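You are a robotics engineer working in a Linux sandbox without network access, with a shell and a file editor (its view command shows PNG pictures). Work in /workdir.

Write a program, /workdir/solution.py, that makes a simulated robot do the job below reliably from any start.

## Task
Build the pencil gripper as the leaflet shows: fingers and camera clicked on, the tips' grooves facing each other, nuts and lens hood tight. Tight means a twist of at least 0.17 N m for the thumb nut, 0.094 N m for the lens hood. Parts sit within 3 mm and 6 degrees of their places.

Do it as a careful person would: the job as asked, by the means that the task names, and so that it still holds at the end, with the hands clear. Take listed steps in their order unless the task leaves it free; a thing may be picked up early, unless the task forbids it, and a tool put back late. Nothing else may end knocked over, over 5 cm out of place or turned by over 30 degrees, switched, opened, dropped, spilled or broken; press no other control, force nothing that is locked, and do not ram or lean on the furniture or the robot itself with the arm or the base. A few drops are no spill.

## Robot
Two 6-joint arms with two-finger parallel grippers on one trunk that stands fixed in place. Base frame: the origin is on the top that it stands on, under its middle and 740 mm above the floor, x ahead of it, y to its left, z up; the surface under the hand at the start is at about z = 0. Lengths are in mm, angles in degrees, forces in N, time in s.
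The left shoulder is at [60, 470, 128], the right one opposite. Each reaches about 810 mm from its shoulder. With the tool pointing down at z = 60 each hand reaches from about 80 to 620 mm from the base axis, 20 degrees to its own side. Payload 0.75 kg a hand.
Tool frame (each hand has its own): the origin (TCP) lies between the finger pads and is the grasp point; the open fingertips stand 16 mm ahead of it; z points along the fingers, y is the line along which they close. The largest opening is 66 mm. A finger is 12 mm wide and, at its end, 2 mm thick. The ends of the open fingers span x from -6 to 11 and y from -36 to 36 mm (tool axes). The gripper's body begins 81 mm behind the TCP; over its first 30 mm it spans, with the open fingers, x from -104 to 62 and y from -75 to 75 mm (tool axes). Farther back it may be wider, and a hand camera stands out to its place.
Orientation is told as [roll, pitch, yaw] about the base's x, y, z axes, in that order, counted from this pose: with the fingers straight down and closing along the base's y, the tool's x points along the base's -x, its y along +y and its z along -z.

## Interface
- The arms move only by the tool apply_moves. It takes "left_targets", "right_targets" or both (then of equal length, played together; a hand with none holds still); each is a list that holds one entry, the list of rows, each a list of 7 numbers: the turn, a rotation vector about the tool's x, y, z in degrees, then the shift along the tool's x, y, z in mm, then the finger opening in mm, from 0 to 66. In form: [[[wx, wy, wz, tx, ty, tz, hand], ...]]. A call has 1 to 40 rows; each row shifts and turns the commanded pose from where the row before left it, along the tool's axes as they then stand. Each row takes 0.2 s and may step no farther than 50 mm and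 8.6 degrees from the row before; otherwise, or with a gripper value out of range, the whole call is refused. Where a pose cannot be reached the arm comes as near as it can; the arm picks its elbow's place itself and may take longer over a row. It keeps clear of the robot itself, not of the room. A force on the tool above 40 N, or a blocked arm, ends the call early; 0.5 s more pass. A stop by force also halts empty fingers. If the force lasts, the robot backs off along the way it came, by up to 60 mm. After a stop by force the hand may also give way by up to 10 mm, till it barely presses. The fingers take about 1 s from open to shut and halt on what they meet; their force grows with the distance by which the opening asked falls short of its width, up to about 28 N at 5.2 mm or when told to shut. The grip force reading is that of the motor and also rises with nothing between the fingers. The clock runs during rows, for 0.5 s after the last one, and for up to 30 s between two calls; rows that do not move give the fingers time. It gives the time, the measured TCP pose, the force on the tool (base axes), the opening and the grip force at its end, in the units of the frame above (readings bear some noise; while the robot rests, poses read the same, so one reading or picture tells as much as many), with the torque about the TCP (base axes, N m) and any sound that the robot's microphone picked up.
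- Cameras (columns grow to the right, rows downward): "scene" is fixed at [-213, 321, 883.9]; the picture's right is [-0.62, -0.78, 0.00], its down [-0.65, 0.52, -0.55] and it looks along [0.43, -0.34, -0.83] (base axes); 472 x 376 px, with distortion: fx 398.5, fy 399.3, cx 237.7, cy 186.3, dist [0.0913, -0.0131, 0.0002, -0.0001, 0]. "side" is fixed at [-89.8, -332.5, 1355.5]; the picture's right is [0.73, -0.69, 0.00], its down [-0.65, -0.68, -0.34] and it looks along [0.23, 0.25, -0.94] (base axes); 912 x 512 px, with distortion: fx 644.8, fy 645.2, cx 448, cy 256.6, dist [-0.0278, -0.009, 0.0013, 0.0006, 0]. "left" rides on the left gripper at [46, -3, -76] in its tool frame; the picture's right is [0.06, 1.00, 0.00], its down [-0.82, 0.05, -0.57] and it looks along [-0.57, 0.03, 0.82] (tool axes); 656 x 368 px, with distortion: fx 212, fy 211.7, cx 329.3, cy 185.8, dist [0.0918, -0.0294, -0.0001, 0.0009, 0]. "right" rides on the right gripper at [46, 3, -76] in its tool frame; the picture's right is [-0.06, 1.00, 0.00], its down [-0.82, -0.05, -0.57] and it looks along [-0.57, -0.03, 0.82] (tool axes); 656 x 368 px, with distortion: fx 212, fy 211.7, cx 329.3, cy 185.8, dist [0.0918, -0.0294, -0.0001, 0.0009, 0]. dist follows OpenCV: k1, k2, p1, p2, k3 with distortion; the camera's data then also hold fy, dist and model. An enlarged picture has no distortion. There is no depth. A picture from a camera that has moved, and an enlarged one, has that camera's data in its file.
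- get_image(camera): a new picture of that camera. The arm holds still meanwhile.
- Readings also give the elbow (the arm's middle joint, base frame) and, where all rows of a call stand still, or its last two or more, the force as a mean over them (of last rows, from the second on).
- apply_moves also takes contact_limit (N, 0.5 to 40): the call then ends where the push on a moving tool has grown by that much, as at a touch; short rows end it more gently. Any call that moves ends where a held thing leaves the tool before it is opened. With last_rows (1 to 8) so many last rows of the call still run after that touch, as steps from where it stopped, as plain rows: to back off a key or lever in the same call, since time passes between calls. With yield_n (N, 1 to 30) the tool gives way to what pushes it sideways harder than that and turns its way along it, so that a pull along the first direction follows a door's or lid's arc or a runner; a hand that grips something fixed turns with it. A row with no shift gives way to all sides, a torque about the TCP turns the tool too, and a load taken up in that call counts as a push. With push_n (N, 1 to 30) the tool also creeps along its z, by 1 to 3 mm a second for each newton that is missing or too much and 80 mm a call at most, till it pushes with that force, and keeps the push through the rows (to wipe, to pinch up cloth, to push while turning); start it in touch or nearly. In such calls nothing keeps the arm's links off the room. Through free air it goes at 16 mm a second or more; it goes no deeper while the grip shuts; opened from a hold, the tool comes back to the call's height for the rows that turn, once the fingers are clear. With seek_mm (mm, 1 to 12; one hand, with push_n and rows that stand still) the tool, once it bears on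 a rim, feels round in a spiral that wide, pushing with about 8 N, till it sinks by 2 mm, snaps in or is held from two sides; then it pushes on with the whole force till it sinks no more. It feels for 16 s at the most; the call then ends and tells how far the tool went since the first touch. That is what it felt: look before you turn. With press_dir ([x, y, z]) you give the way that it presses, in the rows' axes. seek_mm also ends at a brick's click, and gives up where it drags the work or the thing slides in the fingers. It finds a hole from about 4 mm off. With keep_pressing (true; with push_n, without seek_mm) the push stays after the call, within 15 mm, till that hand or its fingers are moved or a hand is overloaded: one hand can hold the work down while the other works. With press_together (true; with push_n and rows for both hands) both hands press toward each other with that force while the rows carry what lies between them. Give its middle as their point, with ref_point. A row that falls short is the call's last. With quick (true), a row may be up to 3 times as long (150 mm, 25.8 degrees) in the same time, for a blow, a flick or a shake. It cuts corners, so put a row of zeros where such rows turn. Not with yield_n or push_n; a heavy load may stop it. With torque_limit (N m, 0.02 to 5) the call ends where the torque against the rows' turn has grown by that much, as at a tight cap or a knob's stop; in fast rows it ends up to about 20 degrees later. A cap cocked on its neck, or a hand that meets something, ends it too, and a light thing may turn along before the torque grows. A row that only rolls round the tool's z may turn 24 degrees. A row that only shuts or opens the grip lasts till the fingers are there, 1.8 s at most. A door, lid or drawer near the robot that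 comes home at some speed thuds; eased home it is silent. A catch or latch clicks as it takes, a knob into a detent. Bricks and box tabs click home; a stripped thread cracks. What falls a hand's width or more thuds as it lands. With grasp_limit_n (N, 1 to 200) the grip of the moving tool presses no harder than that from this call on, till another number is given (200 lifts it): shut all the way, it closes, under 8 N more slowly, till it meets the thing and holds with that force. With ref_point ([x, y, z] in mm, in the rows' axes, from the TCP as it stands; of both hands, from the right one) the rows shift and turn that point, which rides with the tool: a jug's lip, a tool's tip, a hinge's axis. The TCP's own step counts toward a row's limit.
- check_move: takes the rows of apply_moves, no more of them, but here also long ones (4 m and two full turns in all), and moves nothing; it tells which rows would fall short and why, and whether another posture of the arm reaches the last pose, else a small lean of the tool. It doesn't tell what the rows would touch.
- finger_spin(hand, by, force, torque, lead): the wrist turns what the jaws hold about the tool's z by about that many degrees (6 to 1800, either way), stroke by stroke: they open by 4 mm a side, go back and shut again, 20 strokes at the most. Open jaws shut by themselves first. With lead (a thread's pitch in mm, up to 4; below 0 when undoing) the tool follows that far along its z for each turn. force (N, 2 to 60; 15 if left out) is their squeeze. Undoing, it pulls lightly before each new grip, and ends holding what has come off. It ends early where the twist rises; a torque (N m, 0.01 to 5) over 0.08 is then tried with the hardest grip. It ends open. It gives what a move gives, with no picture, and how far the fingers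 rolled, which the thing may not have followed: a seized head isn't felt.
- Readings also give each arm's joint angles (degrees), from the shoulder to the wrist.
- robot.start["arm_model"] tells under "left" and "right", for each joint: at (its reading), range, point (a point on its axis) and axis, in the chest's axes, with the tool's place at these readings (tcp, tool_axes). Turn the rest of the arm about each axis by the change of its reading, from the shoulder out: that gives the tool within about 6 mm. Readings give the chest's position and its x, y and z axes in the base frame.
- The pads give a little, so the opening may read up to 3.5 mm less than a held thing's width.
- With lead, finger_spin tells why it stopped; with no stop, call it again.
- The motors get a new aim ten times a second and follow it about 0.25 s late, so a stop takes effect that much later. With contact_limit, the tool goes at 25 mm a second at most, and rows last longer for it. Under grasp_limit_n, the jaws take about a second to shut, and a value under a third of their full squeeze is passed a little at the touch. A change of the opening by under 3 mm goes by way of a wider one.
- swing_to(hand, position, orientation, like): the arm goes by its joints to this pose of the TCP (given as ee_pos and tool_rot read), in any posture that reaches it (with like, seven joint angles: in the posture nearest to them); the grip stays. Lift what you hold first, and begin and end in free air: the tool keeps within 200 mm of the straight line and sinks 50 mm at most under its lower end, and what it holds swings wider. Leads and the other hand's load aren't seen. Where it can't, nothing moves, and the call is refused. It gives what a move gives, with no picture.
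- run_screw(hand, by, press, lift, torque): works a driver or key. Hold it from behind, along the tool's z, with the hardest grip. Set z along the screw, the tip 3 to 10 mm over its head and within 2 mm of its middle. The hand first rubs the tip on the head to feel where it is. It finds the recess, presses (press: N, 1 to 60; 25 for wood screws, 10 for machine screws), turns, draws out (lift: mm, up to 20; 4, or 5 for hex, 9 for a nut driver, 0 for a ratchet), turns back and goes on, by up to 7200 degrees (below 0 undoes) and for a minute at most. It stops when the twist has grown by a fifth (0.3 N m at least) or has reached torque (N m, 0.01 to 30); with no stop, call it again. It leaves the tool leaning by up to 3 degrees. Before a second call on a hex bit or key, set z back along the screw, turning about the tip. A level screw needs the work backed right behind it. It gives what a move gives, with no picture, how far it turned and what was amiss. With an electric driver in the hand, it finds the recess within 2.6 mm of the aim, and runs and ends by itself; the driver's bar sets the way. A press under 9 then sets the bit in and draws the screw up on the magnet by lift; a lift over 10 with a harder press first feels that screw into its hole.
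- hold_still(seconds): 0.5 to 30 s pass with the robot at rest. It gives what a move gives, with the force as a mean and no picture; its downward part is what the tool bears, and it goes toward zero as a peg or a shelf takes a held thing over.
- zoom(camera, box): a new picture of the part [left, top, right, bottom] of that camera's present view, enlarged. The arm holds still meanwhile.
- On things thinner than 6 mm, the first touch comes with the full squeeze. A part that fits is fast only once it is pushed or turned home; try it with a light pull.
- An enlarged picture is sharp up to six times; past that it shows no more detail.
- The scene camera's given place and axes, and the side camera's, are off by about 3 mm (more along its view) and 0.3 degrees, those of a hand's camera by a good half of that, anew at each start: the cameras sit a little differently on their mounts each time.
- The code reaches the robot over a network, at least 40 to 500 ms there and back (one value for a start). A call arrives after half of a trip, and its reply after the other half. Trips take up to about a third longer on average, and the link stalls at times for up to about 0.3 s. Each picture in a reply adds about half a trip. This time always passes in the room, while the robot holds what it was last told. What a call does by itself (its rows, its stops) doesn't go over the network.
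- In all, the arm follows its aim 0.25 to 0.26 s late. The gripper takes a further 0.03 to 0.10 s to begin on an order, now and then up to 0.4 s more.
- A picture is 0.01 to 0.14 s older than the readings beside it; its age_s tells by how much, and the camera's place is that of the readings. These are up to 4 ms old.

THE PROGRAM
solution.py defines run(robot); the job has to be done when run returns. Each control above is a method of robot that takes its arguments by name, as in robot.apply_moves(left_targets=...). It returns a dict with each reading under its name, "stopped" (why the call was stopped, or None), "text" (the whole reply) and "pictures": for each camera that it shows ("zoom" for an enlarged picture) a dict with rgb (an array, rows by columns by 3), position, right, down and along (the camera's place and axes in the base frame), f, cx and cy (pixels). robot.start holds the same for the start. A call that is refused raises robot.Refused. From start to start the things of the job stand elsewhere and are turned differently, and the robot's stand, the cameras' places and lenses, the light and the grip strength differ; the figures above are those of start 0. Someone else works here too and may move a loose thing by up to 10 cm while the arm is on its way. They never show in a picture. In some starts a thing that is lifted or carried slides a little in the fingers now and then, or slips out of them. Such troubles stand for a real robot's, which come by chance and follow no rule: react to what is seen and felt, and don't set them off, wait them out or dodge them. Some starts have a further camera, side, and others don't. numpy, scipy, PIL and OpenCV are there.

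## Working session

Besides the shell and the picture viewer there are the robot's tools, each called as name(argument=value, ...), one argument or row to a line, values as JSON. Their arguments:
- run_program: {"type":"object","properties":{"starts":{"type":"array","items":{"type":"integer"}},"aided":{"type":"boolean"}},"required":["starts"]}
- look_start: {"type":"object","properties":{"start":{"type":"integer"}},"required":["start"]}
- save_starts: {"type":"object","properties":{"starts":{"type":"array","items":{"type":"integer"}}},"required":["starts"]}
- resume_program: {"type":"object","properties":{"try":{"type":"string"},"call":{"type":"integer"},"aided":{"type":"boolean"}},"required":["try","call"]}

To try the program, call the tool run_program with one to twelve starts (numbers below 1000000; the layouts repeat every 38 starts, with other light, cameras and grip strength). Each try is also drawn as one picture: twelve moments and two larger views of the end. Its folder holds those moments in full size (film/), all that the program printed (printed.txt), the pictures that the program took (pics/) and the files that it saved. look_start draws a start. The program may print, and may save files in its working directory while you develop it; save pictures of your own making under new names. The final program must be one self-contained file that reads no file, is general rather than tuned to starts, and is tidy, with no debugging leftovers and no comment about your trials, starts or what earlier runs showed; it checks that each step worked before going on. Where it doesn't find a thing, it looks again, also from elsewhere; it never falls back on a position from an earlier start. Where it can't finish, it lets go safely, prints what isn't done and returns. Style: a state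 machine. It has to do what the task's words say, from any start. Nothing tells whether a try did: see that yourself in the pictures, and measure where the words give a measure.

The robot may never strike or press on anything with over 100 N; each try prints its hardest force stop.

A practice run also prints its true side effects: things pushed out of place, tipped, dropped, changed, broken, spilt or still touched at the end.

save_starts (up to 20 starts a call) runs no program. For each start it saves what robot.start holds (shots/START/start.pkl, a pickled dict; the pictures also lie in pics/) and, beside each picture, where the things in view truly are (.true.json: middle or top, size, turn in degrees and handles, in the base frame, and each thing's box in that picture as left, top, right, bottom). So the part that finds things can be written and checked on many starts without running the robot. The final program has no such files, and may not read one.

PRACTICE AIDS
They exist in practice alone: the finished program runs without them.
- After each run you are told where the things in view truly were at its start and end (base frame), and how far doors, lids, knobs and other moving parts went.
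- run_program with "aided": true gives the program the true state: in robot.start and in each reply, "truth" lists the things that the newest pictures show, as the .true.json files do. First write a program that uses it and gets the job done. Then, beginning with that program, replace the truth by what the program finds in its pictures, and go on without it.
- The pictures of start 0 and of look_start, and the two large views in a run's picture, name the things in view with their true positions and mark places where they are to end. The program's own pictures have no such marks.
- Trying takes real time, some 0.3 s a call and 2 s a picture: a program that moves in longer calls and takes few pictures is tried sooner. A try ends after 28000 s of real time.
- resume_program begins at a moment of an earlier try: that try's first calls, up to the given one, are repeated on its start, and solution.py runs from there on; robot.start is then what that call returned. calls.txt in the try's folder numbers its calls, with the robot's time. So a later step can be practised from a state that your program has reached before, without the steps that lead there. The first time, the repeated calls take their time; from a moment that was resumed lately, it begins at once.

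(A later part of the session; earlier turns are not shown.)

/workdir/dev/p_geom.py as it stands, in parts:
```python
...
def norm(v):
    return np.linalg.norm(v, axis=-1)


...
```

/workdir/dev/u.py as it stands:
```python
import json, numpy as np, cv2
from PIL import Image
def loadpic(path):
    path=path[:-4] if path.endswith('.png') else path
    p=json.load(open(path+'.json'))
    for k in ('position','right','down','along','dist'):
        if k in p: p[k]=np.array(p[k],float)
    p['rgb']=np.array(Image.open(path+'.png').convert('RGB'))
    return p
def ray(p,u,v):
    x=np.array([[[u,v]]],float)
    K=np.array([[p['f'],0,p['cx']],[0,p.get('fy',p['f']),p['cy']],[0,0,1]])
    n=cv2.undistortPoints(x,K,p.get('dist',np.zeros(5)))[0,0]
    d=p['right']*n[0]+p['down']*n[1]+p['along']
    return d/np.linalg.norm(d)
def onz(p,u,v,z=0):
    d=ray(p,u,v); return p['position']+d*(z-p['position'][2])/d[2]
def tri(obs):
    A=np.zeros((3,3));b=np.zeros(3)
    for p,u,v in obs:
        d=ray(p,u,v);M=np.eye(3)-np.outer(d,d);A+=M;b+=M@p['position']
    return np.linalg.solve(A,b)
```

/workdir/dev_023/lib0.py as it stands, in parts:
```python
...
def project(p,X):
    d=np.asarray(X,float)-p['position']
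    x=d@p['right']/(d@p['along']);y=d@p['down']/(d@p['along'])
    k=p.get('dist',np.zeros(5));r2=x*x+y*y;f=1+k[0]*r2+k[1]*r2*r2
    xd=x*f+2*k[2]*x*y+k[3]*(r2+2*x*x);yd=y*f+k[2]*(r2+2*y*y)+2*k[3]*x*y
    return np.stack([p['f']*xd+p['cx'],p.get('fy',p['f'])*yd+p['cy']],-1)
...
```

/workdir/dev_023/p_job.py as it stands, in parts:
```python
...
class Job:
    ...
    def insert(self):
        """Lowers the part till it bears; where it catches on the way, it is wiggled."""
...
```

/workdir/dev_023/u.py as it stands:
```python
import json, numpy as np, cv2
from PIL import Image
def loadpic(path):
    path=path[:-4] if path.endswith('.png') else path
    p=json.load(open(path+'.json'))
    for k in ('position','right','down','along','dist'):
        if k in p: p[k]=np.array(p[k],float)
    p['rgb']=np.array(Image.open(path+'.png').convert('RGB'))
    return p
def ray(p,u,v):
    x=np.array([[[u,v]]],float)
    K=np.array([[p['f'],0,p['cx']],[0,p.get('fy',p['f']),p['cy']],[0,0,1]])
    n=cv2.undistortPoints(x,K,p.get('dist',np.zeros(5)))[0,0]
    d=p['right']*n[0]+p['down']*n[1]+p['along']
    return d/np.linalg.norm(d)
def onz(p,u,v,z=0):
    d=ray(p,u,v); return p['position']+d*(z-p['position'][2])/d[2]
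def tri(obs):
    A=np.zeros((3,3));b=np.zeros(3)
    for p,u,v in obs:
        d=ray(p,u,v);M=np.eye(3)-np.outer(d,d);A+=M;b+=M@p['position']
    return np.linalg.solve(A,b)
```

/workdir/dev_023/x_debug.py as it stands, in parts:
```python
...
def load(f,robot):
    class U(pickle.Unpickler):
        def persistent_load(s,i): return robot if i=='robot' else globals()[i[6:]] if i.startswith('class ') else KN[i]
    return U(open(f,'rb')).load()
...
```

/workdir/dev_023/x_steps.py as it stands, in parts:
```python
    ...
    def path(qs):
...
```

```bash
cd /workdir/dev; cat x_debug.py ld.py tfind.py tjob.py ed.py replay.py fake.py; cat tr.py ov.py st.py
```

```text
from p_job import *
# dev only: trace to trace.txt and overlays to ov/
import os,time,pickle
np.set_printoptions(precision=2,suppress=True,linewidth=200)
_T=open('trace.txt','w');_N=[0,0,0.];_T0=time.process_time()
def say(*a): print(f'[{_N[0]}]',*a,file=_T,flush=True)
def tw(t): return np.r_[t[:3],t[3:]/DEG].round(2)
_call=Link.call
def call(self,name,**k):
    r=_call(self,name,**k);_N[0]+=1
    if name in('apply_moves','finger_spin','hold_still','swing_to'):
        s=k.get('hand') or ('left' if 'left_targets' in k else 'right');a=[x for x in self.arms if x.side==s][0]
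        more=[l for l in r['text'].split('\n') if not l.startswith(('left','right','chest','t:','stops so far','chest'))]
        qc=solve_joints(a.sign,inv(a.shoulder)@a.command)
        say('    ',name[:5],s[0],len(k.get(s+'_targets',[[]])[0]),a.pose()[:3,3].round(1),'lag',None if qc is None else wrap(qc-a.joints).round(2),'F',a.force.round(1),'' if not any(t.parent is a.tool for t in _C[0].things) else 'h %.1f'%[t for t in _C[0].things if t.parent is a.tool][0].pose()[2,3],'Mz',r[s+'_wrist_torque'][2],'w',a.width,'g',r[s+'_grasp_force'],{x:v for x,v in k.items() if not x.endswith('targets') and name!='swing_to'} or '',*more)
    return r
Link.call=call
def draw(picture,shape,T,screen,name,T0=None):
    im=(255*(picture.rgb/255.)**.7).astype(np.uint8)
    for X,c in((T0,(255,0,255)),(T,(0,255,255))):
        if X is None: continue
        pts=outline(shape,X,picture,screen,3 if X is T else 7)[0]
        for u,v in picture.project(carry(X,pts)).round().astype(int):
            if 0<=v<im.shape[0] and 0<=u<im.shape[1]: im[v,u]=c
    _N[1]+=1;cv2.imwrite(f'ov_{_N[0]:04d}_{_N[1]:03d}_{name.split()[-1]}.jpg',im[...,::-1],[1,92])
_refit=Eye.refit
def refit(self,picture,thing,*a):
    T0=thing.pose();c0=self.cell.estimate.cov[thing.slot,thing.slot].copy();f=_refit(self,picture,thing,*a)
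    if abs(c0-self.cell.estimate.cov[thing.slot,thing.slot]).max()>0: say('  LOOSE fit',thing.kind.name,tw(twist_between(T0,self.frame.pose()@picture.turn@f.T)))
    return f
Eye.refit=refit
def logged(name):
    fn=getattr(Eye,name)
    def g(self,picture,thing,*a,fit=None):
        t=time.process_time();T0=inv(self.frame.pose()@picture.turn)@thing.pose();a=list(a)
        if a and isinstance(a[-1],Fit): fit=a.pop()
        f=fit or self.fit(picture,thing);sc=self.screen(picture,[thing]);r=fn(self,picture,thing,*a,fit=f)
        if picture.size[0]!=STRIP[0]:
            say('  fit',self.name,thing.kind.name,'q %.2f n %d f %.0f'%(f.quality,f.count,picture.f),'moved',tw(twist_between(T0,f.T)),'score %.2f'%r+str(np.array(self.parts)) if name=='recognise' else '')
            draw(picture,thing.shape(),f.T,sc,thing.kind.name,T0)
        return r
    setattr(Eye,name,g)
logged('see');logged('recognise')
_scan=scan
def scan(eye,p,*a,**k):
    _scan(eye,p,*a,**k);im=(255*(p.rgb/255.)**.7).astype(np.uint8)
    for t in eye.cell.lying():
        X=inv(eye.frame.pose()@p.turn)@t.pose()
        for u,v in p.project(carry(X,outline(t.shape(),X,p,None,2)[0])).round().astype(int):
            if 0<=v<im.shape[0] and 0<=u<im.shape[1]: im[v,u]=(0,255,255)
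    _N[1]+=1;cv2.imwrite(f'ov_{_N[0]:04d}_{_N[1]:03d}_pan.jpg',im[...,::-1],[1,92])
def groundmap(c):
    G=c.ground;im=np.dstack([np.minimum(G.height*3,255),G.bare*90,G.seen*90]).astype(np.uint8);im=cv2.resize(im,None,fx=2,fy=2,interpolation=0)
    for t in c.things: cv2.polylines(im,[((cv2.convexHull(carry(t.pose(),t.shape().corners())[:,:2].astype(np.float32))[:,0]-G.CORNER)/2)[:,::-1].astype(np.int32)],True,(255,255,255))
    cv2.imwrite(f'ground_{_N[0]:04d}.png',im[::-1,::-1][70:480,140:-140,::-1])
def calib(a): say('  calib',a.side,a.links.offsets.round(2),tw(twist_between(a.shoulder,a.stand.local)),tw(twist_between(a.mount,a.camera.local)),tw(twist_between(np.eye(4),a.tool.local)))
_C=[None];_ci=Cell.__init__
def ci(self,robot): _C[0]=self;_ci(self,robot)
Cell.__init__=ci
def traced(name):
    f=getattr(Job,name)
    def g(self,*a):
        e=self.errand
        say('==',name,len(self.mounted),'cpu %.0f'%time.process_time(),*a)
        if name in('approach','grasp') or name=='carry' and e.take.opening is None: say('   plan',e.arm.side,e.part.kind.name,e.part.pose()[:3,3].round(),'tilt %.0f'%lean_of(e.part.pose()),'cost %.1f'%e.cost,'lean %.0f'%lean_of(e.hold.tool),'w',e.hold.width,'open',e.take.opening,e.put.opening,'yaw %.0f'%yaw_of(e.grasp_pose()@DOWN),'RELAY %s'%e.spot[:3,3].round() if e.spot is not None else '')
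        if name in('insert','press','release','screw'): say('   part vs seat',tw(twist_between(self.place(),e.part.pose())),'in hand',tw(twist_between(inv(e.hold.tool),e.part.local)) if e.part.held else '')
        r=f(self,*a)
        if name=='verify' and e.part in self.mounted: say('   MOUNTED',e.part.kind.name,tw(twist_between(STEPS[len(self.mounted)-1].seat,e.part.local)),'base',self.base.pose()[:3,3],'%.2f'%yaw_of(self.base.pose()));calib(e.arm)
        if name in('survey','search','calibrate'): say('   things',[(t.kind.name.split()[-1],*map(int,t.pose()[:2,3]),round(float(t.score),2)) for t in self.cell.lying()]);groundmap(self.cell)
        return r
    setattr(Job,name,g)
for n in 'survey search calibrate choose approach grasp carry rethink set_down align insert wiggle press screw run_down tighten release verify finish recover back_off report'.split(): traced(n)

KN={k.name:k for k in globals().copy().values() if isinstance(k,Kind)}
class P(pickle.Pickler):
    def persistent_id(s,o):
        if isinstance(o,Kind) and KN.get(o.name) is o: return o.name
        if o is _C[0].link.robot: return 'robot'
        if isinstance(o,type) and globals().get(o.__name__) is o: return 'class '+o.__name__
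        if isinstance(o,Picture): return None
    def reducer_override(s,o):
        if type(o).__name__ in globals() and globals()[type(o).__name__] is type(o): return object.__new__,(type(o),),o.__dict__
        return NotImplemented
def load(f,robot):
    class U(pickle.Unpickler):
        def persistent_load(s,i): return robot if i=='robot' else globals()[i[6:]] if i.startswith('class ') else KN[i]
    return U(open(f,'rb')).load()
_choose=Job.choose
def choose(self):
    for t in self.cell.things: t.relief=None
    try: P(open(f'state_{_N[0]}.pkl','wb')).dump(self)
    except Exception as x: say('no state',x)
    return _choose(self)
Job.choose=choose
_LOG=open('joints.txt','w');_play=Arm.play
def play(self,commands,opening=None,rest=1,**k):
    q0=self.joints;r=_play(self,commands,opening,rest,**k)
    if len(commands): print(_N[0],self.sign,len(commands),rest,*np.r_[q0,commands[max(0,len(commands)-4)],commands[-1],self.joints,self.force].round(3),file=_LOG,flush=True)
    return r
Arm.play=play
def resume(robot,f):
    j=load(f,robot);_C[0]=j.cell;_N[0]=int(f.split('_')[-1][:-4]);j.survey=j.choose;j.run()
# ld.py: from ld import * ; j=state('023_start11',234) loads a pickled Job with the built dev solution
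import os,sys,glob
os.environ['OMP_NUM_THREADS']=os.environ['OPENBLAS_NUM_THREADS']='1'
os.makedirs('/tmp/ld',exist_ok=True);os.chdir('/tmp/ld')
exec(compile(open('/workdir/solution.py').read(),'/workdir/solution.py','exec'))
def state(run,n):
    j=load(open_path(run,n),None);_C[0]=j.cell;return j
def open_path(run,n): return f'/workdir/runs/{run}/state_{n}.pkl'
from replay import *
import p_find
ALL=[BASE]+list(dict.fromkeys(s.kind for s in STEPS))
sel=[int(x) for x in sys.argv[1:] if x.isdigit()]
_r=Eye.rate
def rate(s,p,sh,fit,sc):
    x=_r(s,p,sh,fit,sc);fit.parts=np.array(s.parts);return x
Eye.rate=rate
_a=Eye.accept
def accept(s,p,t,fit,*a):
    if hasattr(fit,'parts'): t.log=getattr(t,'log',[])+[fit.parts]
    _a(s,p,t,fit,*a)
Eye.accept=accept
for f in recs():
    S=int(f.split('start')[1].split('/')[0])
    if sel and S not in sel: continue
    t0=time.process_time();ims=[];views=[]
    for job,n,a,p in panoramas(f,[2,1,3,0,4,7,6,8,5,9]):
        c=job.cell;scan(a.eye,p,job.missing());ims.append((n,overlay(p,a.eye,c.things)));views.append((a,a.joints,p))
    cv2.imwrite(f'/tmp/f_{S}.jpg',np.vstack([np.hstack([dict(ims)[i+5],dict(ims)[i]]) for i in range(4,-1,-1)])[...,::-1])
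    G=c.ground;job.prune()
    for a,q,p in views: G.mark(a.eye,p,a.pose_at(q)@a.camera.local@p.turn)
    job.prune();pickle.dump(dict(things=[(t.kind.name,t.pose()) for t in c.lying()],seen=G.seen,bare=G.bare),open(f'/workdir/dev/layouts/{S}.pkl','wb'))
    im=np.dstack([np.minimum(G.height*3,255),G.bare*90,G.seen*90]).astype(np.uint8);im=cv2.resize(im,None,fx=2,fy=2,interpolation=0)
    for t in c.things: cv2.polylines(im,[((cv2.convexHull(carry(t.pose(),t.shape().corners())[:,:2].astype(np.float32))[:,0]-G.CORNER)/2)[:,::-1].astype(np.int32)],True,(255,255,255))
    cv2.imwrite(f'/tmp/g_{S}.png',im[::-1,::-1][70:480,140:-140,::-1])
    out=[];left=c.lying();worst=1;errs=[]
    for t in job.truth:
        k=KN[t['name']];T=true_pose(t);m=[x for x in left if x.kind is k and norm(x.pose()[:3,3]-T[:3,3])<25]
        if not m: out.append(f"MISSED {k.name} {t['centre']}");continue
        left.remove(m[0]);worst=min(worst,m[0].score);errs.append(norm(m[0].pose()[:3,3]-T[:3,3]))
        dy=wrap(yaw_of(m[0].pose())-t['yaw'],k.period) if k.period else 0
        if abs(dy)>6: out.append(f'YAW {k.name} {dy:.0f}')
    for k in (BASE,FINGER,CAMERA,HOOD):
        m=sorted([x for x in left if x.kind is k],key=lambda x:-x.score)
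        if not m: out.append('MISSED '+k.name);continue
        left.remove(m[0]);out.append(f'{k.name.split()[-1]} {m[0].score:.2f}'+(f' {m[0].pose()[:2,3].round()} {yaw_of(m[0].pose()):.1f}' if k is BASE else ''))
    out+=[f'EXTRA {x.kind.name} {x.pose()[:2,3].round()} {x.score:.2f} {x.log[0]}' for x in left]
    print(S,'%.0fs worst %.2f err %.1f'%(time.process_time()-t0,worst,max(errs)),'; '.join(out),flush=True)
# blind kinematic dry run of the whole job on a saved start: truth + guessed extras, no vision
import sys,pickle,os,json,time,io,contextlib
os.makedirs('/tmp/fake',exist_ok=True);os.chdir('/tmp/fake');sys.path.insert(0,'/workdir/dev')
ns={};exec(compile(open('/workdir/solution.py').read(),'solution.py','exec'),ns);globals().update(ns)
KN={k.name:k for k in KINDS};KN.update({'gripper motor':MOTOR,'wrist camera':CAMERA})
class Fake:
    class Refused(Exception): pass
    def __init__(s,S):
        s.start=pickle.load(open(f'/workdir/shots/{S}/start.pkl','rb'));s.r={k:v for k,v in s.start.items() if k!='pictures'};s.r['stopped']=None;s.r['text']='';s.n=0;s.t=0
        s.T={a:at(60,-470*g,128.2)@linkage(g,np.delete(s.r[a+'_joint angles'],2))[0] for a,g in(('left',-1),('right',1))}
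    def out(s):
        for a,g in(('left',-1),('right',1)):
            q=solve_joints(g,inv(at(60,-470*g,128.2))@s.T[a]);q=q-JOINT_LAG.mean(0)*0;T=at(60,-470*g,128.2)@linkage(g,q)[0]
            s.r[a+'_joint angles']=np.insert(q,2,0);s.r[a+'_ee_pos']=T[:3,3];s.r[a+'_tool_rot']=Rotation.from_matrix((T@DOWN)[:3,:3]).as_euler('xyz',degrees=True);s.r[a+'_mean force']=[0,0,0]
            s.r[a+'_wrist_torque']=[0,0,.4 if 'torque_limit' not in s.k else .05]
        s.r['text']='heard: snap';s.n+=1
        return dict(s.r)
    def apply_moves(s,**k):
        s.k=k
        for a in s.T:
            for row in k.get(a+'_targets',[[]])[0]:
                assert norm(np.array(row[:2]))<8.6 and norm(np.array(row[3:6]))<50;s.t+=.2
                s.T[a]=twisted(s.T[a],np.r_[row[3:6],np.array(row[:3])*DEG]);s.r[a+'_gripper_width']=row[6] or s.job.errand.hold.width-1
        s.r['stopped']='torque' if 'torque_limit' in k and getattr(s.job,'turned',0)>600 else None
        return s.out()
    def swing_to(s,**k): s.k=k;return s.out()
    def check_move(s,**k): return {'text':''}
    def zoom(s,camera,box): return {'text':'','pictures':{'zoom':s.start['pictures'][camera]}}
    def get_image(s,camera): return {'text':'','pictures':{camera:s.start['pictures'][camera]}}
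JOINT_LAG[:]=0;LAG_RANGE[:]=0
Eye.see=lambda *a,**k:True;Eye.refit=lambda *a:None;Eye.aim=lambda *a:None;ns['confirm']=lambda *a:True
def main(S,edit=None):
    R=Fake(S);j=R.job=Job(R);c=j.cell;L=pickle.load(open(f'/workdir/dev/layouts/{S}.pkl','rb'))
    for name,T in L['things']:
        t=c.add(KN[name],T,spread(.1,.1),True);t.score=.9
    c.ground.seen,c.ground.bare=L['seen'],L['bare'];c.ground.rebuild();j.survey=j.choose
    if edit: edit(j)
    log=[];g=j.grasp
    def grasp():
        e=j.errand;log.append(f"{e.arm.side[0]}:{e.part.kind.name.split()[-1]}({e.cost:.0f},{lean_of(e.hold.tool):.0f})"+('' if e.spot is None else f'>{e.spot[:2,3].round()}{np.degrees(np.arccos(np.clip(e.spot[2,2],-1,1))):.0f}'));return g()
    j.grasp=grasp;t=time.process_time();b=io.StringIO()
    with contextlib.redirect_stdout(b): j.run()
    print(S,'%.0fs cpu %d calls'%(time.process_time()-t,R.n),' '.join(log),'|',b.getvalue().replace('\n','; '),flush=True)
if __name__=='__main__':
    for S in sys.argv[1:]: main(int(S))
def sub(f,a,b,n=1):
    s=open(f).read();assert s.count(a)>=1,(f,a);assert n==0 or s.count(a)==n,(f,a,s.count(a));open(f,'w').write(s.replace(a,b))
def cut(f,a,b,new):
    s=open(f).read();i=s.index(a);j=s.index(b,i) if b else len(s);open(f,'w').write(s[:i]+new+s[j:])
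# offline replay of recorded surveys
import pickle,glob,sys,time
from p_job import *
np.set_printoptions(precision=2,suppress=True,linewidth=200)
KN={k.name:k for k in KINDS}
KN.update({'gripper motor':MOTOR,'wrist camera':CAMERA})
class Robot:
    class Refused(Exception): pass
    def __init__(s,start): s.start=start
    def zoom(s,**k): return s.queue.pop(0)
def recs(): return sorted(glob.glob('/workdir/runs/*/rec.pkl'),key=lambda f:int(f.split('start')[1].split('/')[0]))
def truths(start,REC):
    T={}
    for r in [start]+[x[2] for x in REC]:
        for t in r.get('truth',[]): T[(t['name'],tuple(t['centre']))]=t
    return list(T.values())
def true_pose(t):
    k=KN[t['name']];return at(*t['centre'][:2],-k.rest.low[2] if k.rest else 0,t['yaw'])@at(*-k.centre[:2])
def panoramas(f,order=None):
    start,REC=pickle.load(open(f,'rb'));R=Robot(start);job=Job(R);c=job.cell;job.truth=truths(start,REC)
    for a,x in zip(c.arms,REC[:2]): R.queue=[x[2]];a.eye.see_fingers()
    i=2;L=[]
    while i<len(REC):
        name,k,r=REC[i]
        if name=='zoom': L.append((k['camera'],last,[x[2] for x in REC[i:i+3]]));i+=3
        else: last=r;i+=1
    for n in order or range(len(L)):
        side,last,q=L[n]
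        for a in c.arms: a.update(last)
        R.queue=list(q);a=c.arms[side=='right']
        yield job,n,a,a.eye.panorama()
def overlay(p,eye,things,im=None,col=(0,255,255)):
    im=(255*(p.rgb/255.)**.7).astype(np.uint8) if im is None else im
    for t in things:
        X=inv(eye.frame.pose()@p.turn)@t.pose();pts=outline(t.shape(),X,p,None,2)[0]
        for u,v in p.project(carry(X,pts)).round().astype(int):
            if 0<=v<im.shape[0] and 0<=u<im.shape[1]: im[v,u]=col
    return im
# crude stand-in robot, to catch slips of the pen before a real try
import sys,pickle,os,runpy;sys.path.insert(0,'/workdir/dev')
from p_arm import *
class Fake:
    class Refused(Exception): pass
    def __init__(s):
        s.start=pickle.load(open('/workdir/shots/0/start.pkl','rb'));s.r={k:v for k,v in s.start.items() if k!='pictures'};s.r['stopped']=None;s.r['text']=''
        s.T={a:at(60,-470*g,128.2)@linkage(g,np.delete(s.r[a+'_joint angles'],2))[0] for a,g in(('left',-1),('right',1))}
    def out(s):
        for a,g in(('left',-1),('right',1)):
            q=solve_joints(g,inv(at(60,-470*g,128.2))@s.T[a]);q=q-JOINT_LAG.mean(0);T=at(60,-470*g,128.2)@linkage(g,q)[0]
            s.r[a+'_joint angles']=np.insert(q,2,0);s.r[a+'_ee_pos']=T[:3,3];s.r[a+'_tool_rot']=Rotation.from_matrix((T@DOWN)[:3,:3]).as_euler('xyz',degrees=True);s.r[a+'_mean force']=[0,0,0]
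        return dict(s.r)
    def apply_moves(s,**k):
        for a in s.T:
            for row in k.get(a+'_targets',[[]])[0]:
                assert norm(np.array(row[:3]))<8.6 and norm(np.array(row[3:6]))<50
                s.T[a]=twisted(s.T[a],np.r_[row[3:6],np.array(row[:3])*DEG]);s.r[a+'_gripper_width']=row[6]
        return s.out()
    def swing_to(s,**k): return s.out()
    finger_spin=hold_still=swing_to
    def pic(s,c):
        p=dict(s.start['pictures'][c])
        if c in s.T:
            T0=pose(s.start[c+'_ee_pos'],Rotation.from_euler('xyz',s.start[c+'_tool_rot'],degrees=True).as_matrix())@DOWN;D=(s.T[c]@inv(T0))[:3,:3]
            for k in('right','down','along'): p[k]=D@p[k]
        return p
    def get_image(s,camera): return {'pictures':{camera:s.pic(camera)}}
    def zoom(s,camera,box): return {'pictures':{'zoom':s.pic(camera)}}
os.chdir('/tmp/fake');runpy.run_path('/workdir/solution.py')['run'](Fake());print('ran')
# tr.py RUN [from] [to] [-v] : compact view of a trace
import sys,glob,re
v='-v' in sys.argv;a=[x for x in sys.argv[1:] if x!='-v']
d=glob.glob(f'/workdir/runs/{a[0]}')[0];lo=int(a[1]) if len(a)>1 else 0;hi=int(a[2]) if len(a)>2 else 1e9
st=''
for l in open(d+'/trace.txt'):
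    m=re.match(r'\[(\d+)\]\s*(.*)',l)
    if not m: continue
    n,t=int(m[1]),re.sub(r' +',' ',m[2]).replace('[ ','[').replace(' ]',']')
    if t.startswith('=='): st=t.split()[1]
    if not lo<=n<=hi: continue
    if t.startswith(('apply','swing','finge','hold_')):
        extra=re.search(r' g [-\d.]+ (.*)',t);extra=extra[1].strip() if extra else ''
        if not v:
            if st not in('insert','wiggle','press','tighten','screw') and not extra: continue
            t=re.sub(r'lag \[.*?\] ','',t);t=re.sub(r' Mz [-\d.]+','',t) if st not in('tighten','screw') else t;t=t.replace('apply ','')
    elif not v and (t.startswith('calib') or t.startswith('fit') and float(re.search(r' q ([\d.]+)',t)[1])>.6 or t.startswith('==') and st not in('insert','wiggle','recover','align','set_down')): continue
    print(n,t[:420])
# ov.py RUN COLS SCALE pattern... : montage of overlay jpgs (patterns match file names)
from vis import *
import glob,sys
d=glob.glob(f'../runs/{sys.argv[1]}')[0];F=[]
for p in sys.argv[4:]: F+=sorted(glob.glob(f'{d}/ov_*{p}*'))
sc=float(sys.argv[3])
sheet([label(cv2.resize(np.array(Image.open(f)),None,fx=sc,fy=sc,interpolation=cv2.INTER_AREA),f.split('/ov_')[-1][:-4]) for f in F],int(sys.argv[2]))
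print(len(F))
# st.py RUNGLOB : statistics of fits by state and kind
import sys,glob,re,numpy as np,collections
D=collections.defaultdict(list)
for d in sorted(glob.glob(f'/workdir/runs/{sys.argv[1]}')):
    if d.endswith(tuple(sys.argv[2:])) and sys.argv[2:]: continue
    st='';cur=''
    for l in open(d+'/trace.txt'):
        l=re.sub(r' +',' ',l)
        m=re.search(r'== (\w+) (\d+)',l)
        if m: st=m[1];k=int(m[2]);continue
        m=re.search(r' plan \w+ ([a-z ]+) \[',l)
        if m: cur=m[1]
        m=re.search(r'fit (left|right) ([a-z ]+) q ([\d.]+) n (\d+) f (\d+) moved \[(.*?)\](?: score ([\d.]+)\[(.*?)\])?',l)
        if m and m[2]==cur: D[st,m[2]].append([float(m[3]),int(m[4])]+([float(x) for x in m[8].split()] [1:3] if m[8] else [0,0]))
for st in ('approach','lift','carry','align','verify'):
    print(st)
    for (s,k),v in D.items():
        if s==st:
            v=np.array(v);print('  %-15s N%3d'%(k,len(v)),' q',np.percentile(v[:,0],[0,10,50]).round(2),' n',np.percentile(v[:,1],[0,50]).round(),*((' tint',np.percentile(v[:,2],[0,10,50]).round(2),' bare',np.percentile(v[:,3],[0,10,50]).round(2)) if st=='approach' else ()))
```

```bash
cd /workdir/dev; python st.py '023_*' | sed -n '/verify/,$p'; cat vis.py | head -30; ls ../shots/0/pics ../runs/023_start12 | head -40; grep -h things ../runs/023_start*/trace.txt | grep -o "('nut'[^)]*)" | tr '\n' ' '
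```

```text
verify
  driver board    N 12  q [0.43 0.73 0.8 ]  n [192. 229.]
  motor           N 11  q [0.68 0.7  0.73]  n [172. 186.]
  light ring      N 11  q [0.82 0.82 0.91]  n [290. 333.]
  motor shell     N 11  q [0.73 0.74 0.78]  n [319. 346.]
  jaw guide       N 11  q [0.44 0.79 0.85]  n [327. 352.]
  pinion          N  8  q [0.72 0.73 0.79]  n [480. 512.]
  toothed jaw     N 16  q [0.79 0.81 0.84]  n [212. 222.]
  slotted cover   N  6  q [0.76 0.76 0.8 ]  n [311. 324.]
  ball bearing    N  6  q [0.64 0.64 0.71]  n [350. 366.]
  thumb nut       N 12  q [0.75 0.76 0.78]  n [225. 228.]
  gripper finger  N 12  q [0.7  0.74 0.8 ]  n [168. 205.]
  grooved tip     N 12  q [0.73 0.74 0.8 ]  n [181. 206.]
  camera post     N  6  q [0.27 0.52 0.78]  n [204. 212.]
  camera          N  5  q [0.74 0.74 0.78]  n [263. 271.]
  lens hood       N  4  q [0.8  0.8  0.82]  n [301. 302.]
from p_geom import *
from u import loadpic
from PIL import Image
def pic(f):
    return Picture(loadpic(f))
def overlay(p,items,scale=1,gamma=.7):
    im=(255*(p.rgb/255.)**gamma).astype(np.uint8)
    im=cv2.resize(im,None,fx=scale,fy=scale,interpolation=cv2.INTER_CUBIC)
    for k,(shape,T,*scr) in enumerate(items):
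        pts,al,w,_=outline(shape,T,p,scr[0] if scr else None,4./scale)
        for u,v in (p.project(carry(T,pts))+.5)*scale-.5:
            im[max(0,int(round(v))):int(round(v))+1,max(0,int(round(u))):int(round(u))+1]=[(0,255,255),(255,255,0),(255,0,255)][k%3]
    return im
def sheet(ims,n,f='/tmp/v.png'):
    h=max(i.shape[0] for i in ims);w=max(i.shape[1] for i in ims)
    ims=[np.pad(i,((0,h-i.shape[0]),(0,w-i.shape[1]),(0,0))) for i in ims]
    while len(ims)%n: ims.append(ims[0]*0)
    Image.fromarray(np.vstack([np.hstack(ims[i:i+n]) for i in range(0,len(ims),n)])).save(f)
def label(im,t):
    im=np.ascontiguousarray(im);cv2.putText(im,str(t),(5,18),0,.55,(255,255,0),1,cv2.LINE_AA);return im
../runs/023_start12:
calls.txt
film
film.png
ground_0048.png
ground_0057.png
ground_0263.png
joints.txt
ov_0011_001_pan.jpg
ov_0015_002_pan.jpg
ov_0019_003_pan.jpg
ov_0023_004_pan.jpg
ov_0027_005_pan.jpg
ov_0032_006_pan.jpg
ov_0036_007_pan.jpg
ov_0040_008_pan.jpg
ov_0044_009_pan.jpg
ov_0048_010_pan.jpg
ov_0050_011_base.jpg
ov_0052_012_base.jpg
ov_0055_013_base.jpg
ov_0057_014_base.jpg
ov_0059_015_board.jpg
ov_0068_016_board.jpg
ov_0068_017_base.jpg
ov_0073_018_board.jpg
ov_0073_019_base.jpg
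ov_0075_020_board.jpg
ov_0075_021_base.jpg
ov_0079_022_board.jpg
ov_0079_023_base.jpg
ov_0084_024_board.jpg
ov_0084_025_base.jpg
ov_0095_026_base.jpg
ov_0095_027_board.jpg
ov_0097_028_motor.jpg
ov_0106_029_motor.jpg
ov_0106_030_base.jpg
ov_0111_031_motor.jpg
ov_0111_032_base.jpg
('nut', 306, -27, 0.92) ('nut', 120, -144, 0.72) ('nut', 306, -27, 0.92) ('nut', 120, -144, 0.72) ('nut', 306, -26, 0.92) ('nut', 120, -143, 0.78) ('nut', 120, -144, 0.75) ('nut', 121, -144, 0.78) ('nut', 120, -144, 0.79) ('nut', 121, -144, 0.8) ('nut', 121, -144, 0.8) ('nut', 120, -144, 0.8) ('nut', 120, -144, 0.82) ('nut', 324, -351, 0.84) ('nut', 382, -209, 0.72) ('nut', 324, -351, 0.84) ('nut', 382, -209, 0.72) ('nut', 233, -26, 0.88) ('nut', 398, -224, 0.61) ('nut', 233, -27, 0.88) ('nut', 398, -225, 0.61) ('nut', 233, -27, 0.88) ('nut', 398, -224, 0.61) ('nut', 262, -87, 0.79) ('nut', 189, -169, 0.63) ('nut', 262, -84, 0.79) ('nut', 189, -167, 0.63) ('nut', 262, -84, 0.9) ('nut', 189, -167, 0.85) ('nut', 364, -151, 0.8) ('nut', 534, -359, 0.7) ('nut', 364, -153, 0.8) ('nut', 533, -360, 0.7) ('nut', 364, -152, 0.83) ('nut', 533, -360, 0.7) ('nut', 365, -153, 0.93) ('nut', 534, -360, 0.7) ('nut', 365, -152, 0.93) ('nut', 534, -360, 0.7) ('nut', 239, -266, 0.82) ('nut', 537, -308, 0.84) ('nut', 239, -266, 0.82) ('nut', 537, -309, 0.84) ('nut', 240, -266, 0.89) ('nut', 537, -308, 0.84) ('nut', 306, 163, 0.68) ('nut', 179, 91, 0.82) ('nut', 307, 163, 0.68) ('nut', 181, 91, 0.82) ('nut', 173, 101, 0.82) ('nut', 269, -166, 0.75) ('nut', 134, -125, 0.87) ('nut', 269, -165, 0.75) ('nut', 134, -124, 0.87) ('nut', 269, -165, 0.75) ('nut', 134, -124, 0.87) ('nut', 268, -166, 0.9) ('nut', 134, -124, 0.87) ('nut', 268, -167, 0.9) ('nut', 133, -125, 0.87) ('nut', 165, -89, 0.82) ('nut', 421, -205, 0.7) ('nut',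 165, -90, 0.82) ('nut', 422, -206, 0.7) ('nut', 413, 88, 0.91) ('nut', 102, -243, 0.71) ('nut', 412, 88, 0.91) ('nut', 103, -243, 0.71) ('nut', 102, -243, 0.75) ('nut', 102, -243, 0.76) ('nut', 102, -242, 0.75) ('nut', 102, -242, 0.74) ('nut', 102, -242, 0.76) ('nut', 102, -242, 0.74) ('nut', 102, -242, 0.76) ('nut', 102, -242, 0.75) ('nut', 102, -242, 0.75) ('nut', 441, 43, 0.89) ('nut', 351, -123, 0.86) ('nut', 441, 42, 0.89) ('nut', 351, -124, 0.86) ('nut', 441, 42, 0.91) ('nut', 351, -125, 0.96) ('nut', 404, 35, 0.86) ('nut', 302, -341, 0.76) ('nut', 405, 34, 0.86) ('nut', 303, -342, 0.76) ('nut', 405, 34, 0.86) ('nut', 303, -342, 0.76) 
```

View /workdir/start0/pics/000_side.png

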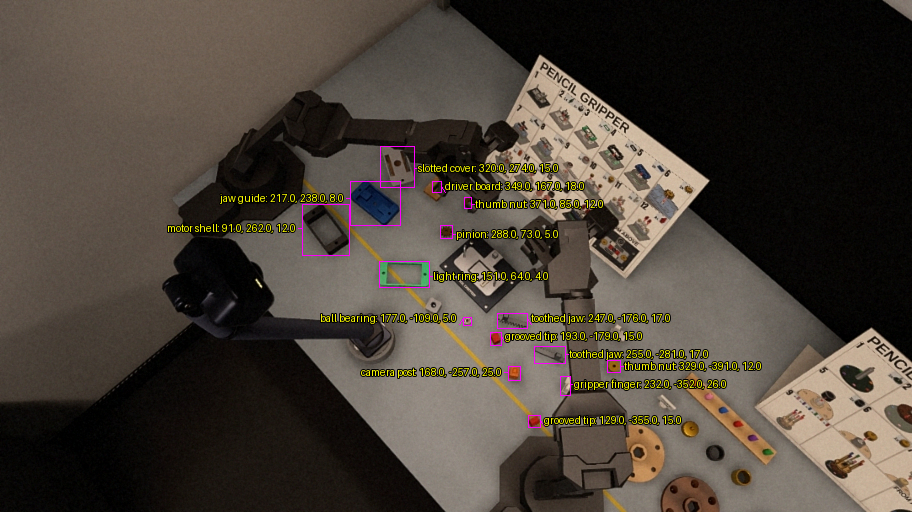

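```bash
cd /workdir/dev; cat > /tmp/a.py <<'E'
import json,glob,pickle,numpy as np
for S in range(38):
    T={}
    for f in glob.glob(f'/workdir/shots/{S}/pics/*.true.json'):
        d=json.load(open(f));d=d if isinstance(d,list) else d.get('things',d)
        for t in d: T[t['name'],tuple(t['centre'])]=t
    P=np.array([k[1] for k in T]);nuts=[k[1][:2] for k in T if 'nut' in k[0]]
    print(S,len(T),'y',P[:,1].min(),P[:,1].max(),'nuts',nuts)
E
python /tmp/a.py; cat > /tmp/b.py <<'E'
import pickle,glob,numpy as np
for f in sorted(glob.glob('/workdir/dev/layouts/*.pkl')):
    L=pickle.load(open(f,'rb'))['things'];b=[T for n,T in L if n=='base'][0][:2,3]
    d=np.array([T[:2,3]-b for n,T in L]);print(f[-6:],b.round(),'dy',d[:,1].min().round(),d[:,1].max().round(),'dist',np.linalg.norm(d,axis=1).max().round())
E
python /tmp/b.py
```

```text
0 16 y -391.0 274.0 nuts [(371.0, 85.0), (329.0, -391.0)]
1 16 y -322.0 432.0 nuts [(117.0, -145.0), (303.0, -29.0)]
2 16 y -363.0 304.0 nuts [(367.0, -155.0), (536.0, -363.0)]
3 16 y -446.0 258.0 nuts [(533.0, -312.0), (236.0, -268.0)]
4 16 y -278.0 369.0 nuts [(307.0, 172.0), (183.0, 98.0)]
5 16 y -197.0 420.0 nuts [(270.0, -169.0), (135.0, -126.0)]
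6 16 y -388.0 323.0 nuts [(419.0, -206.0), (162.0, -94.0)]
7 16 y -413.0 311.0 nuts [(411.0, 85.0), (101.0, -244.0)]
8 16 y -382.0 369.0 nuts [(441.0, 44.0), (353.0, -124.0)]
9 16 y -374.0 320.0 nuts [(292.0, -342.0), (397.0, 34.0)]
10 16 y -350.0 262.0 nuts [(388.0, -208.0), (331.0, -350.0)]
11 16 y -223.0 300.0 nuts [(403.0, -223.0), (236.0, -27.0)]
12 16 y -354.0 338.0 nuts [(192.0, -167.0), (266.0, -85.0)]
13 16 y -366.0 408.0 nuts [(213.0, -64.0), (317.0, -366.0)]
14 16 y -317.0 389.0 nuts [(255.0, -139.0), (214.0, -288.0)]
15 16 y -311.0 460.0 nuts [(325.0, -144.0), (534.0, -291.0)]
16 16 y -439.0 302.0 nuts [(356.0, -157.0), (147.0, -278.0)]
17 16 y -368.0 462.0 nuts [(374.0, -297.0), (384.0, -129.0)]
18 16 y -452.0 287.0 nuts [(172.0, -359.0), (304.0, -226.0)]
19 16 y -402.0 344.0 nuts [(326.0, 121.0), (240.0, -222.0)]
20 16 y -434.0 298.0 nuts [(346.0, -213.0), (406.0, -293.0)]
21 16 y -283.0 322.0 nuts [(485.0, 1.0), (293.0, -230.0)]
22 16 y -273.0 524.0 nuts [(354.0, -51.0), (534.0, -218.0)]
23 16 y -269.0 414.0 nuts [(317.0, -199.0), (109.0, -43.0)]
24 16 y -233.0 349.0 nuts [(234.0, -133.0), (372.0, 153.0)]
25 16 y -282.0 427.0 nuts [(144.0, 179.0), (358.0, -37.0)]
26 16 y -430.0 304.0 nuts [(400.0, -32.0), (447.0, -49.0)]
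27 16 y -260.0 453.0 nuts [(412.0, -81.0), (540.0, -227.0)]
28 16 y -350.0 379.0 nuts [(625.0, -192.0), (578.0, -152.0)]
29 16 y -376.0 365.0 nuts [(211.0, -22.0), (148.0, -32.0)]
30 16 y -368.0 315.0 nuts [(451.0, -9.0), (426.0, -83.0)]
31 16 y -351.0 330.0 nuts [(273.0, -276.0), (377.0, -351.0)]
32 16 y -402.0 342.0 nuts [(189.0, -329.0), (213.0, -37.0)]
33 16 y -330.0 420.0 nuts [(278.0, -38.0), (454.0, -170.0)]
34 16 y -375.0 342.0 nuts [(406.0, -185.0), (397.0, 98.0)]
35 16 y -296.0 359.0 nuts [(279.0, 160.0), (183.0, -296.0)]
36 16 y -285.0 287.0 nuts [(353.0, 20.0), (24.0, -239.0)]
37 16 y -404.0 334.0 nuts [(106.0, -118.0), (278.0, -312.0)]
/1.pkl [323. 102.] dy -423.0 335.0 dist 437.0
10.pkl [316. -53.] dy -301.0 314.0 dist 365.0
/2.pkl [317.   1.] dy -366.0 305.0 dist 425.0
/3.pkl [316. -48.] dy -392.0 308.0 dist 400.0
/4.pkl [269.  46.] dy -329.0 318.0 dist 386.0
/5.pkl [317. 105.] dy -393.0 321.0 dist 406.0
/6.pkl [274. -48.] dy -340.0 375.0 dist 401.0
/7.pkl [322.   1.] dy -414.0 314.0 dist 431.0
/8.pkl [321.   0.] dy -384.0 372.0 dist 409.0
/9.pkl [330.   2.] dy -375.0 322.0 dist 389.0
```

```bash
cd /workdir/dev; cat top.py; ls ../shots/*/pics/*side.png | wc -l
```

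```text
from u import *
from lib0 import project
import sys
def top(s,cam='side',sc=0.5):
    p=loadpic(f'../shots/{s}/pics/000_{cam}')
    xs=np.arange(760,-100,-1/sc);ys=np.arange(700,-700,-1/sc)
    X=np.stack([*np.meshgrid(xs,ys,indexing='ij'),np.zeros((len(xs),len(ys)))],-1)
    uv=project(p,X).astype(np.float32)
    im=cv2.remap(p['rgb'],uv[...,0],uv[...,1],cv2.INTER_CUBIC)
    im=(255*(im/255.)**.7).astype(np.uint8)
    for y in (470,-470): cv2.circle(im,(int((700-y)*sc),int((760-60)*sc)),int(560*sc),(0,255,255),1)
    cv2.putText(im,str(s),(5,25),0,.8,(255,255,0),2)
    return im
ss=list(map(int,sys.argv[1:]))
ims=[top(s,sc=0.45) for s in ss]
Image.fromarray(np.vstack([np.hstack(ims[i:i+3]) for i in range(0,len(ims),3)])).save('/tmp/v.png')
40
```

```bash
cd /workdir/dev; cat > /tmp/a.py <<'E'
import sys;sys.path.insert(0,'/workdir/dev')
from u import *
from lib0 import project
def top(s,cam='side',sc=0.6):
    p=loadpic(f'../shots/{s}/pics/000_{cam}')
    xs=np.arange(700,100,-1/sc);ys=np.arange(-250,-750,-1/sc)
    X=np.stack([*np.meshgrid(xs,ys,indexing='ij'),np.zeros((len(xs),len(ys)))],-1)
    uv=project(p,X).astype(np.float32)
    im=cv2.remap(p['rgb'],uv[...,0],uv[...,1],cv2.INTER_CUBIC)
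    im=(255*(im/255.)**.6).astype(np.uint8)
    for y in (-400,-500,-600): cv2.line(im,(int((-250-y)*sc),0),(int((-250-y)*sc),20),(0,255,255),1)
    cv2.putText(im,str(s),(5,25),0,.8,(255,255,0),2)
    return im
ims=[top(s) for s in (1,2,3,5,11,12,15,17,22,27,28,36)]
Image.fromarray(np.vstack([np.hstack(ims[i:i+6]) for i in range(0,len(ims),6)])).save('/tmp/v.png')
E
python /tmp/a.py
```

```text
(no output)
```

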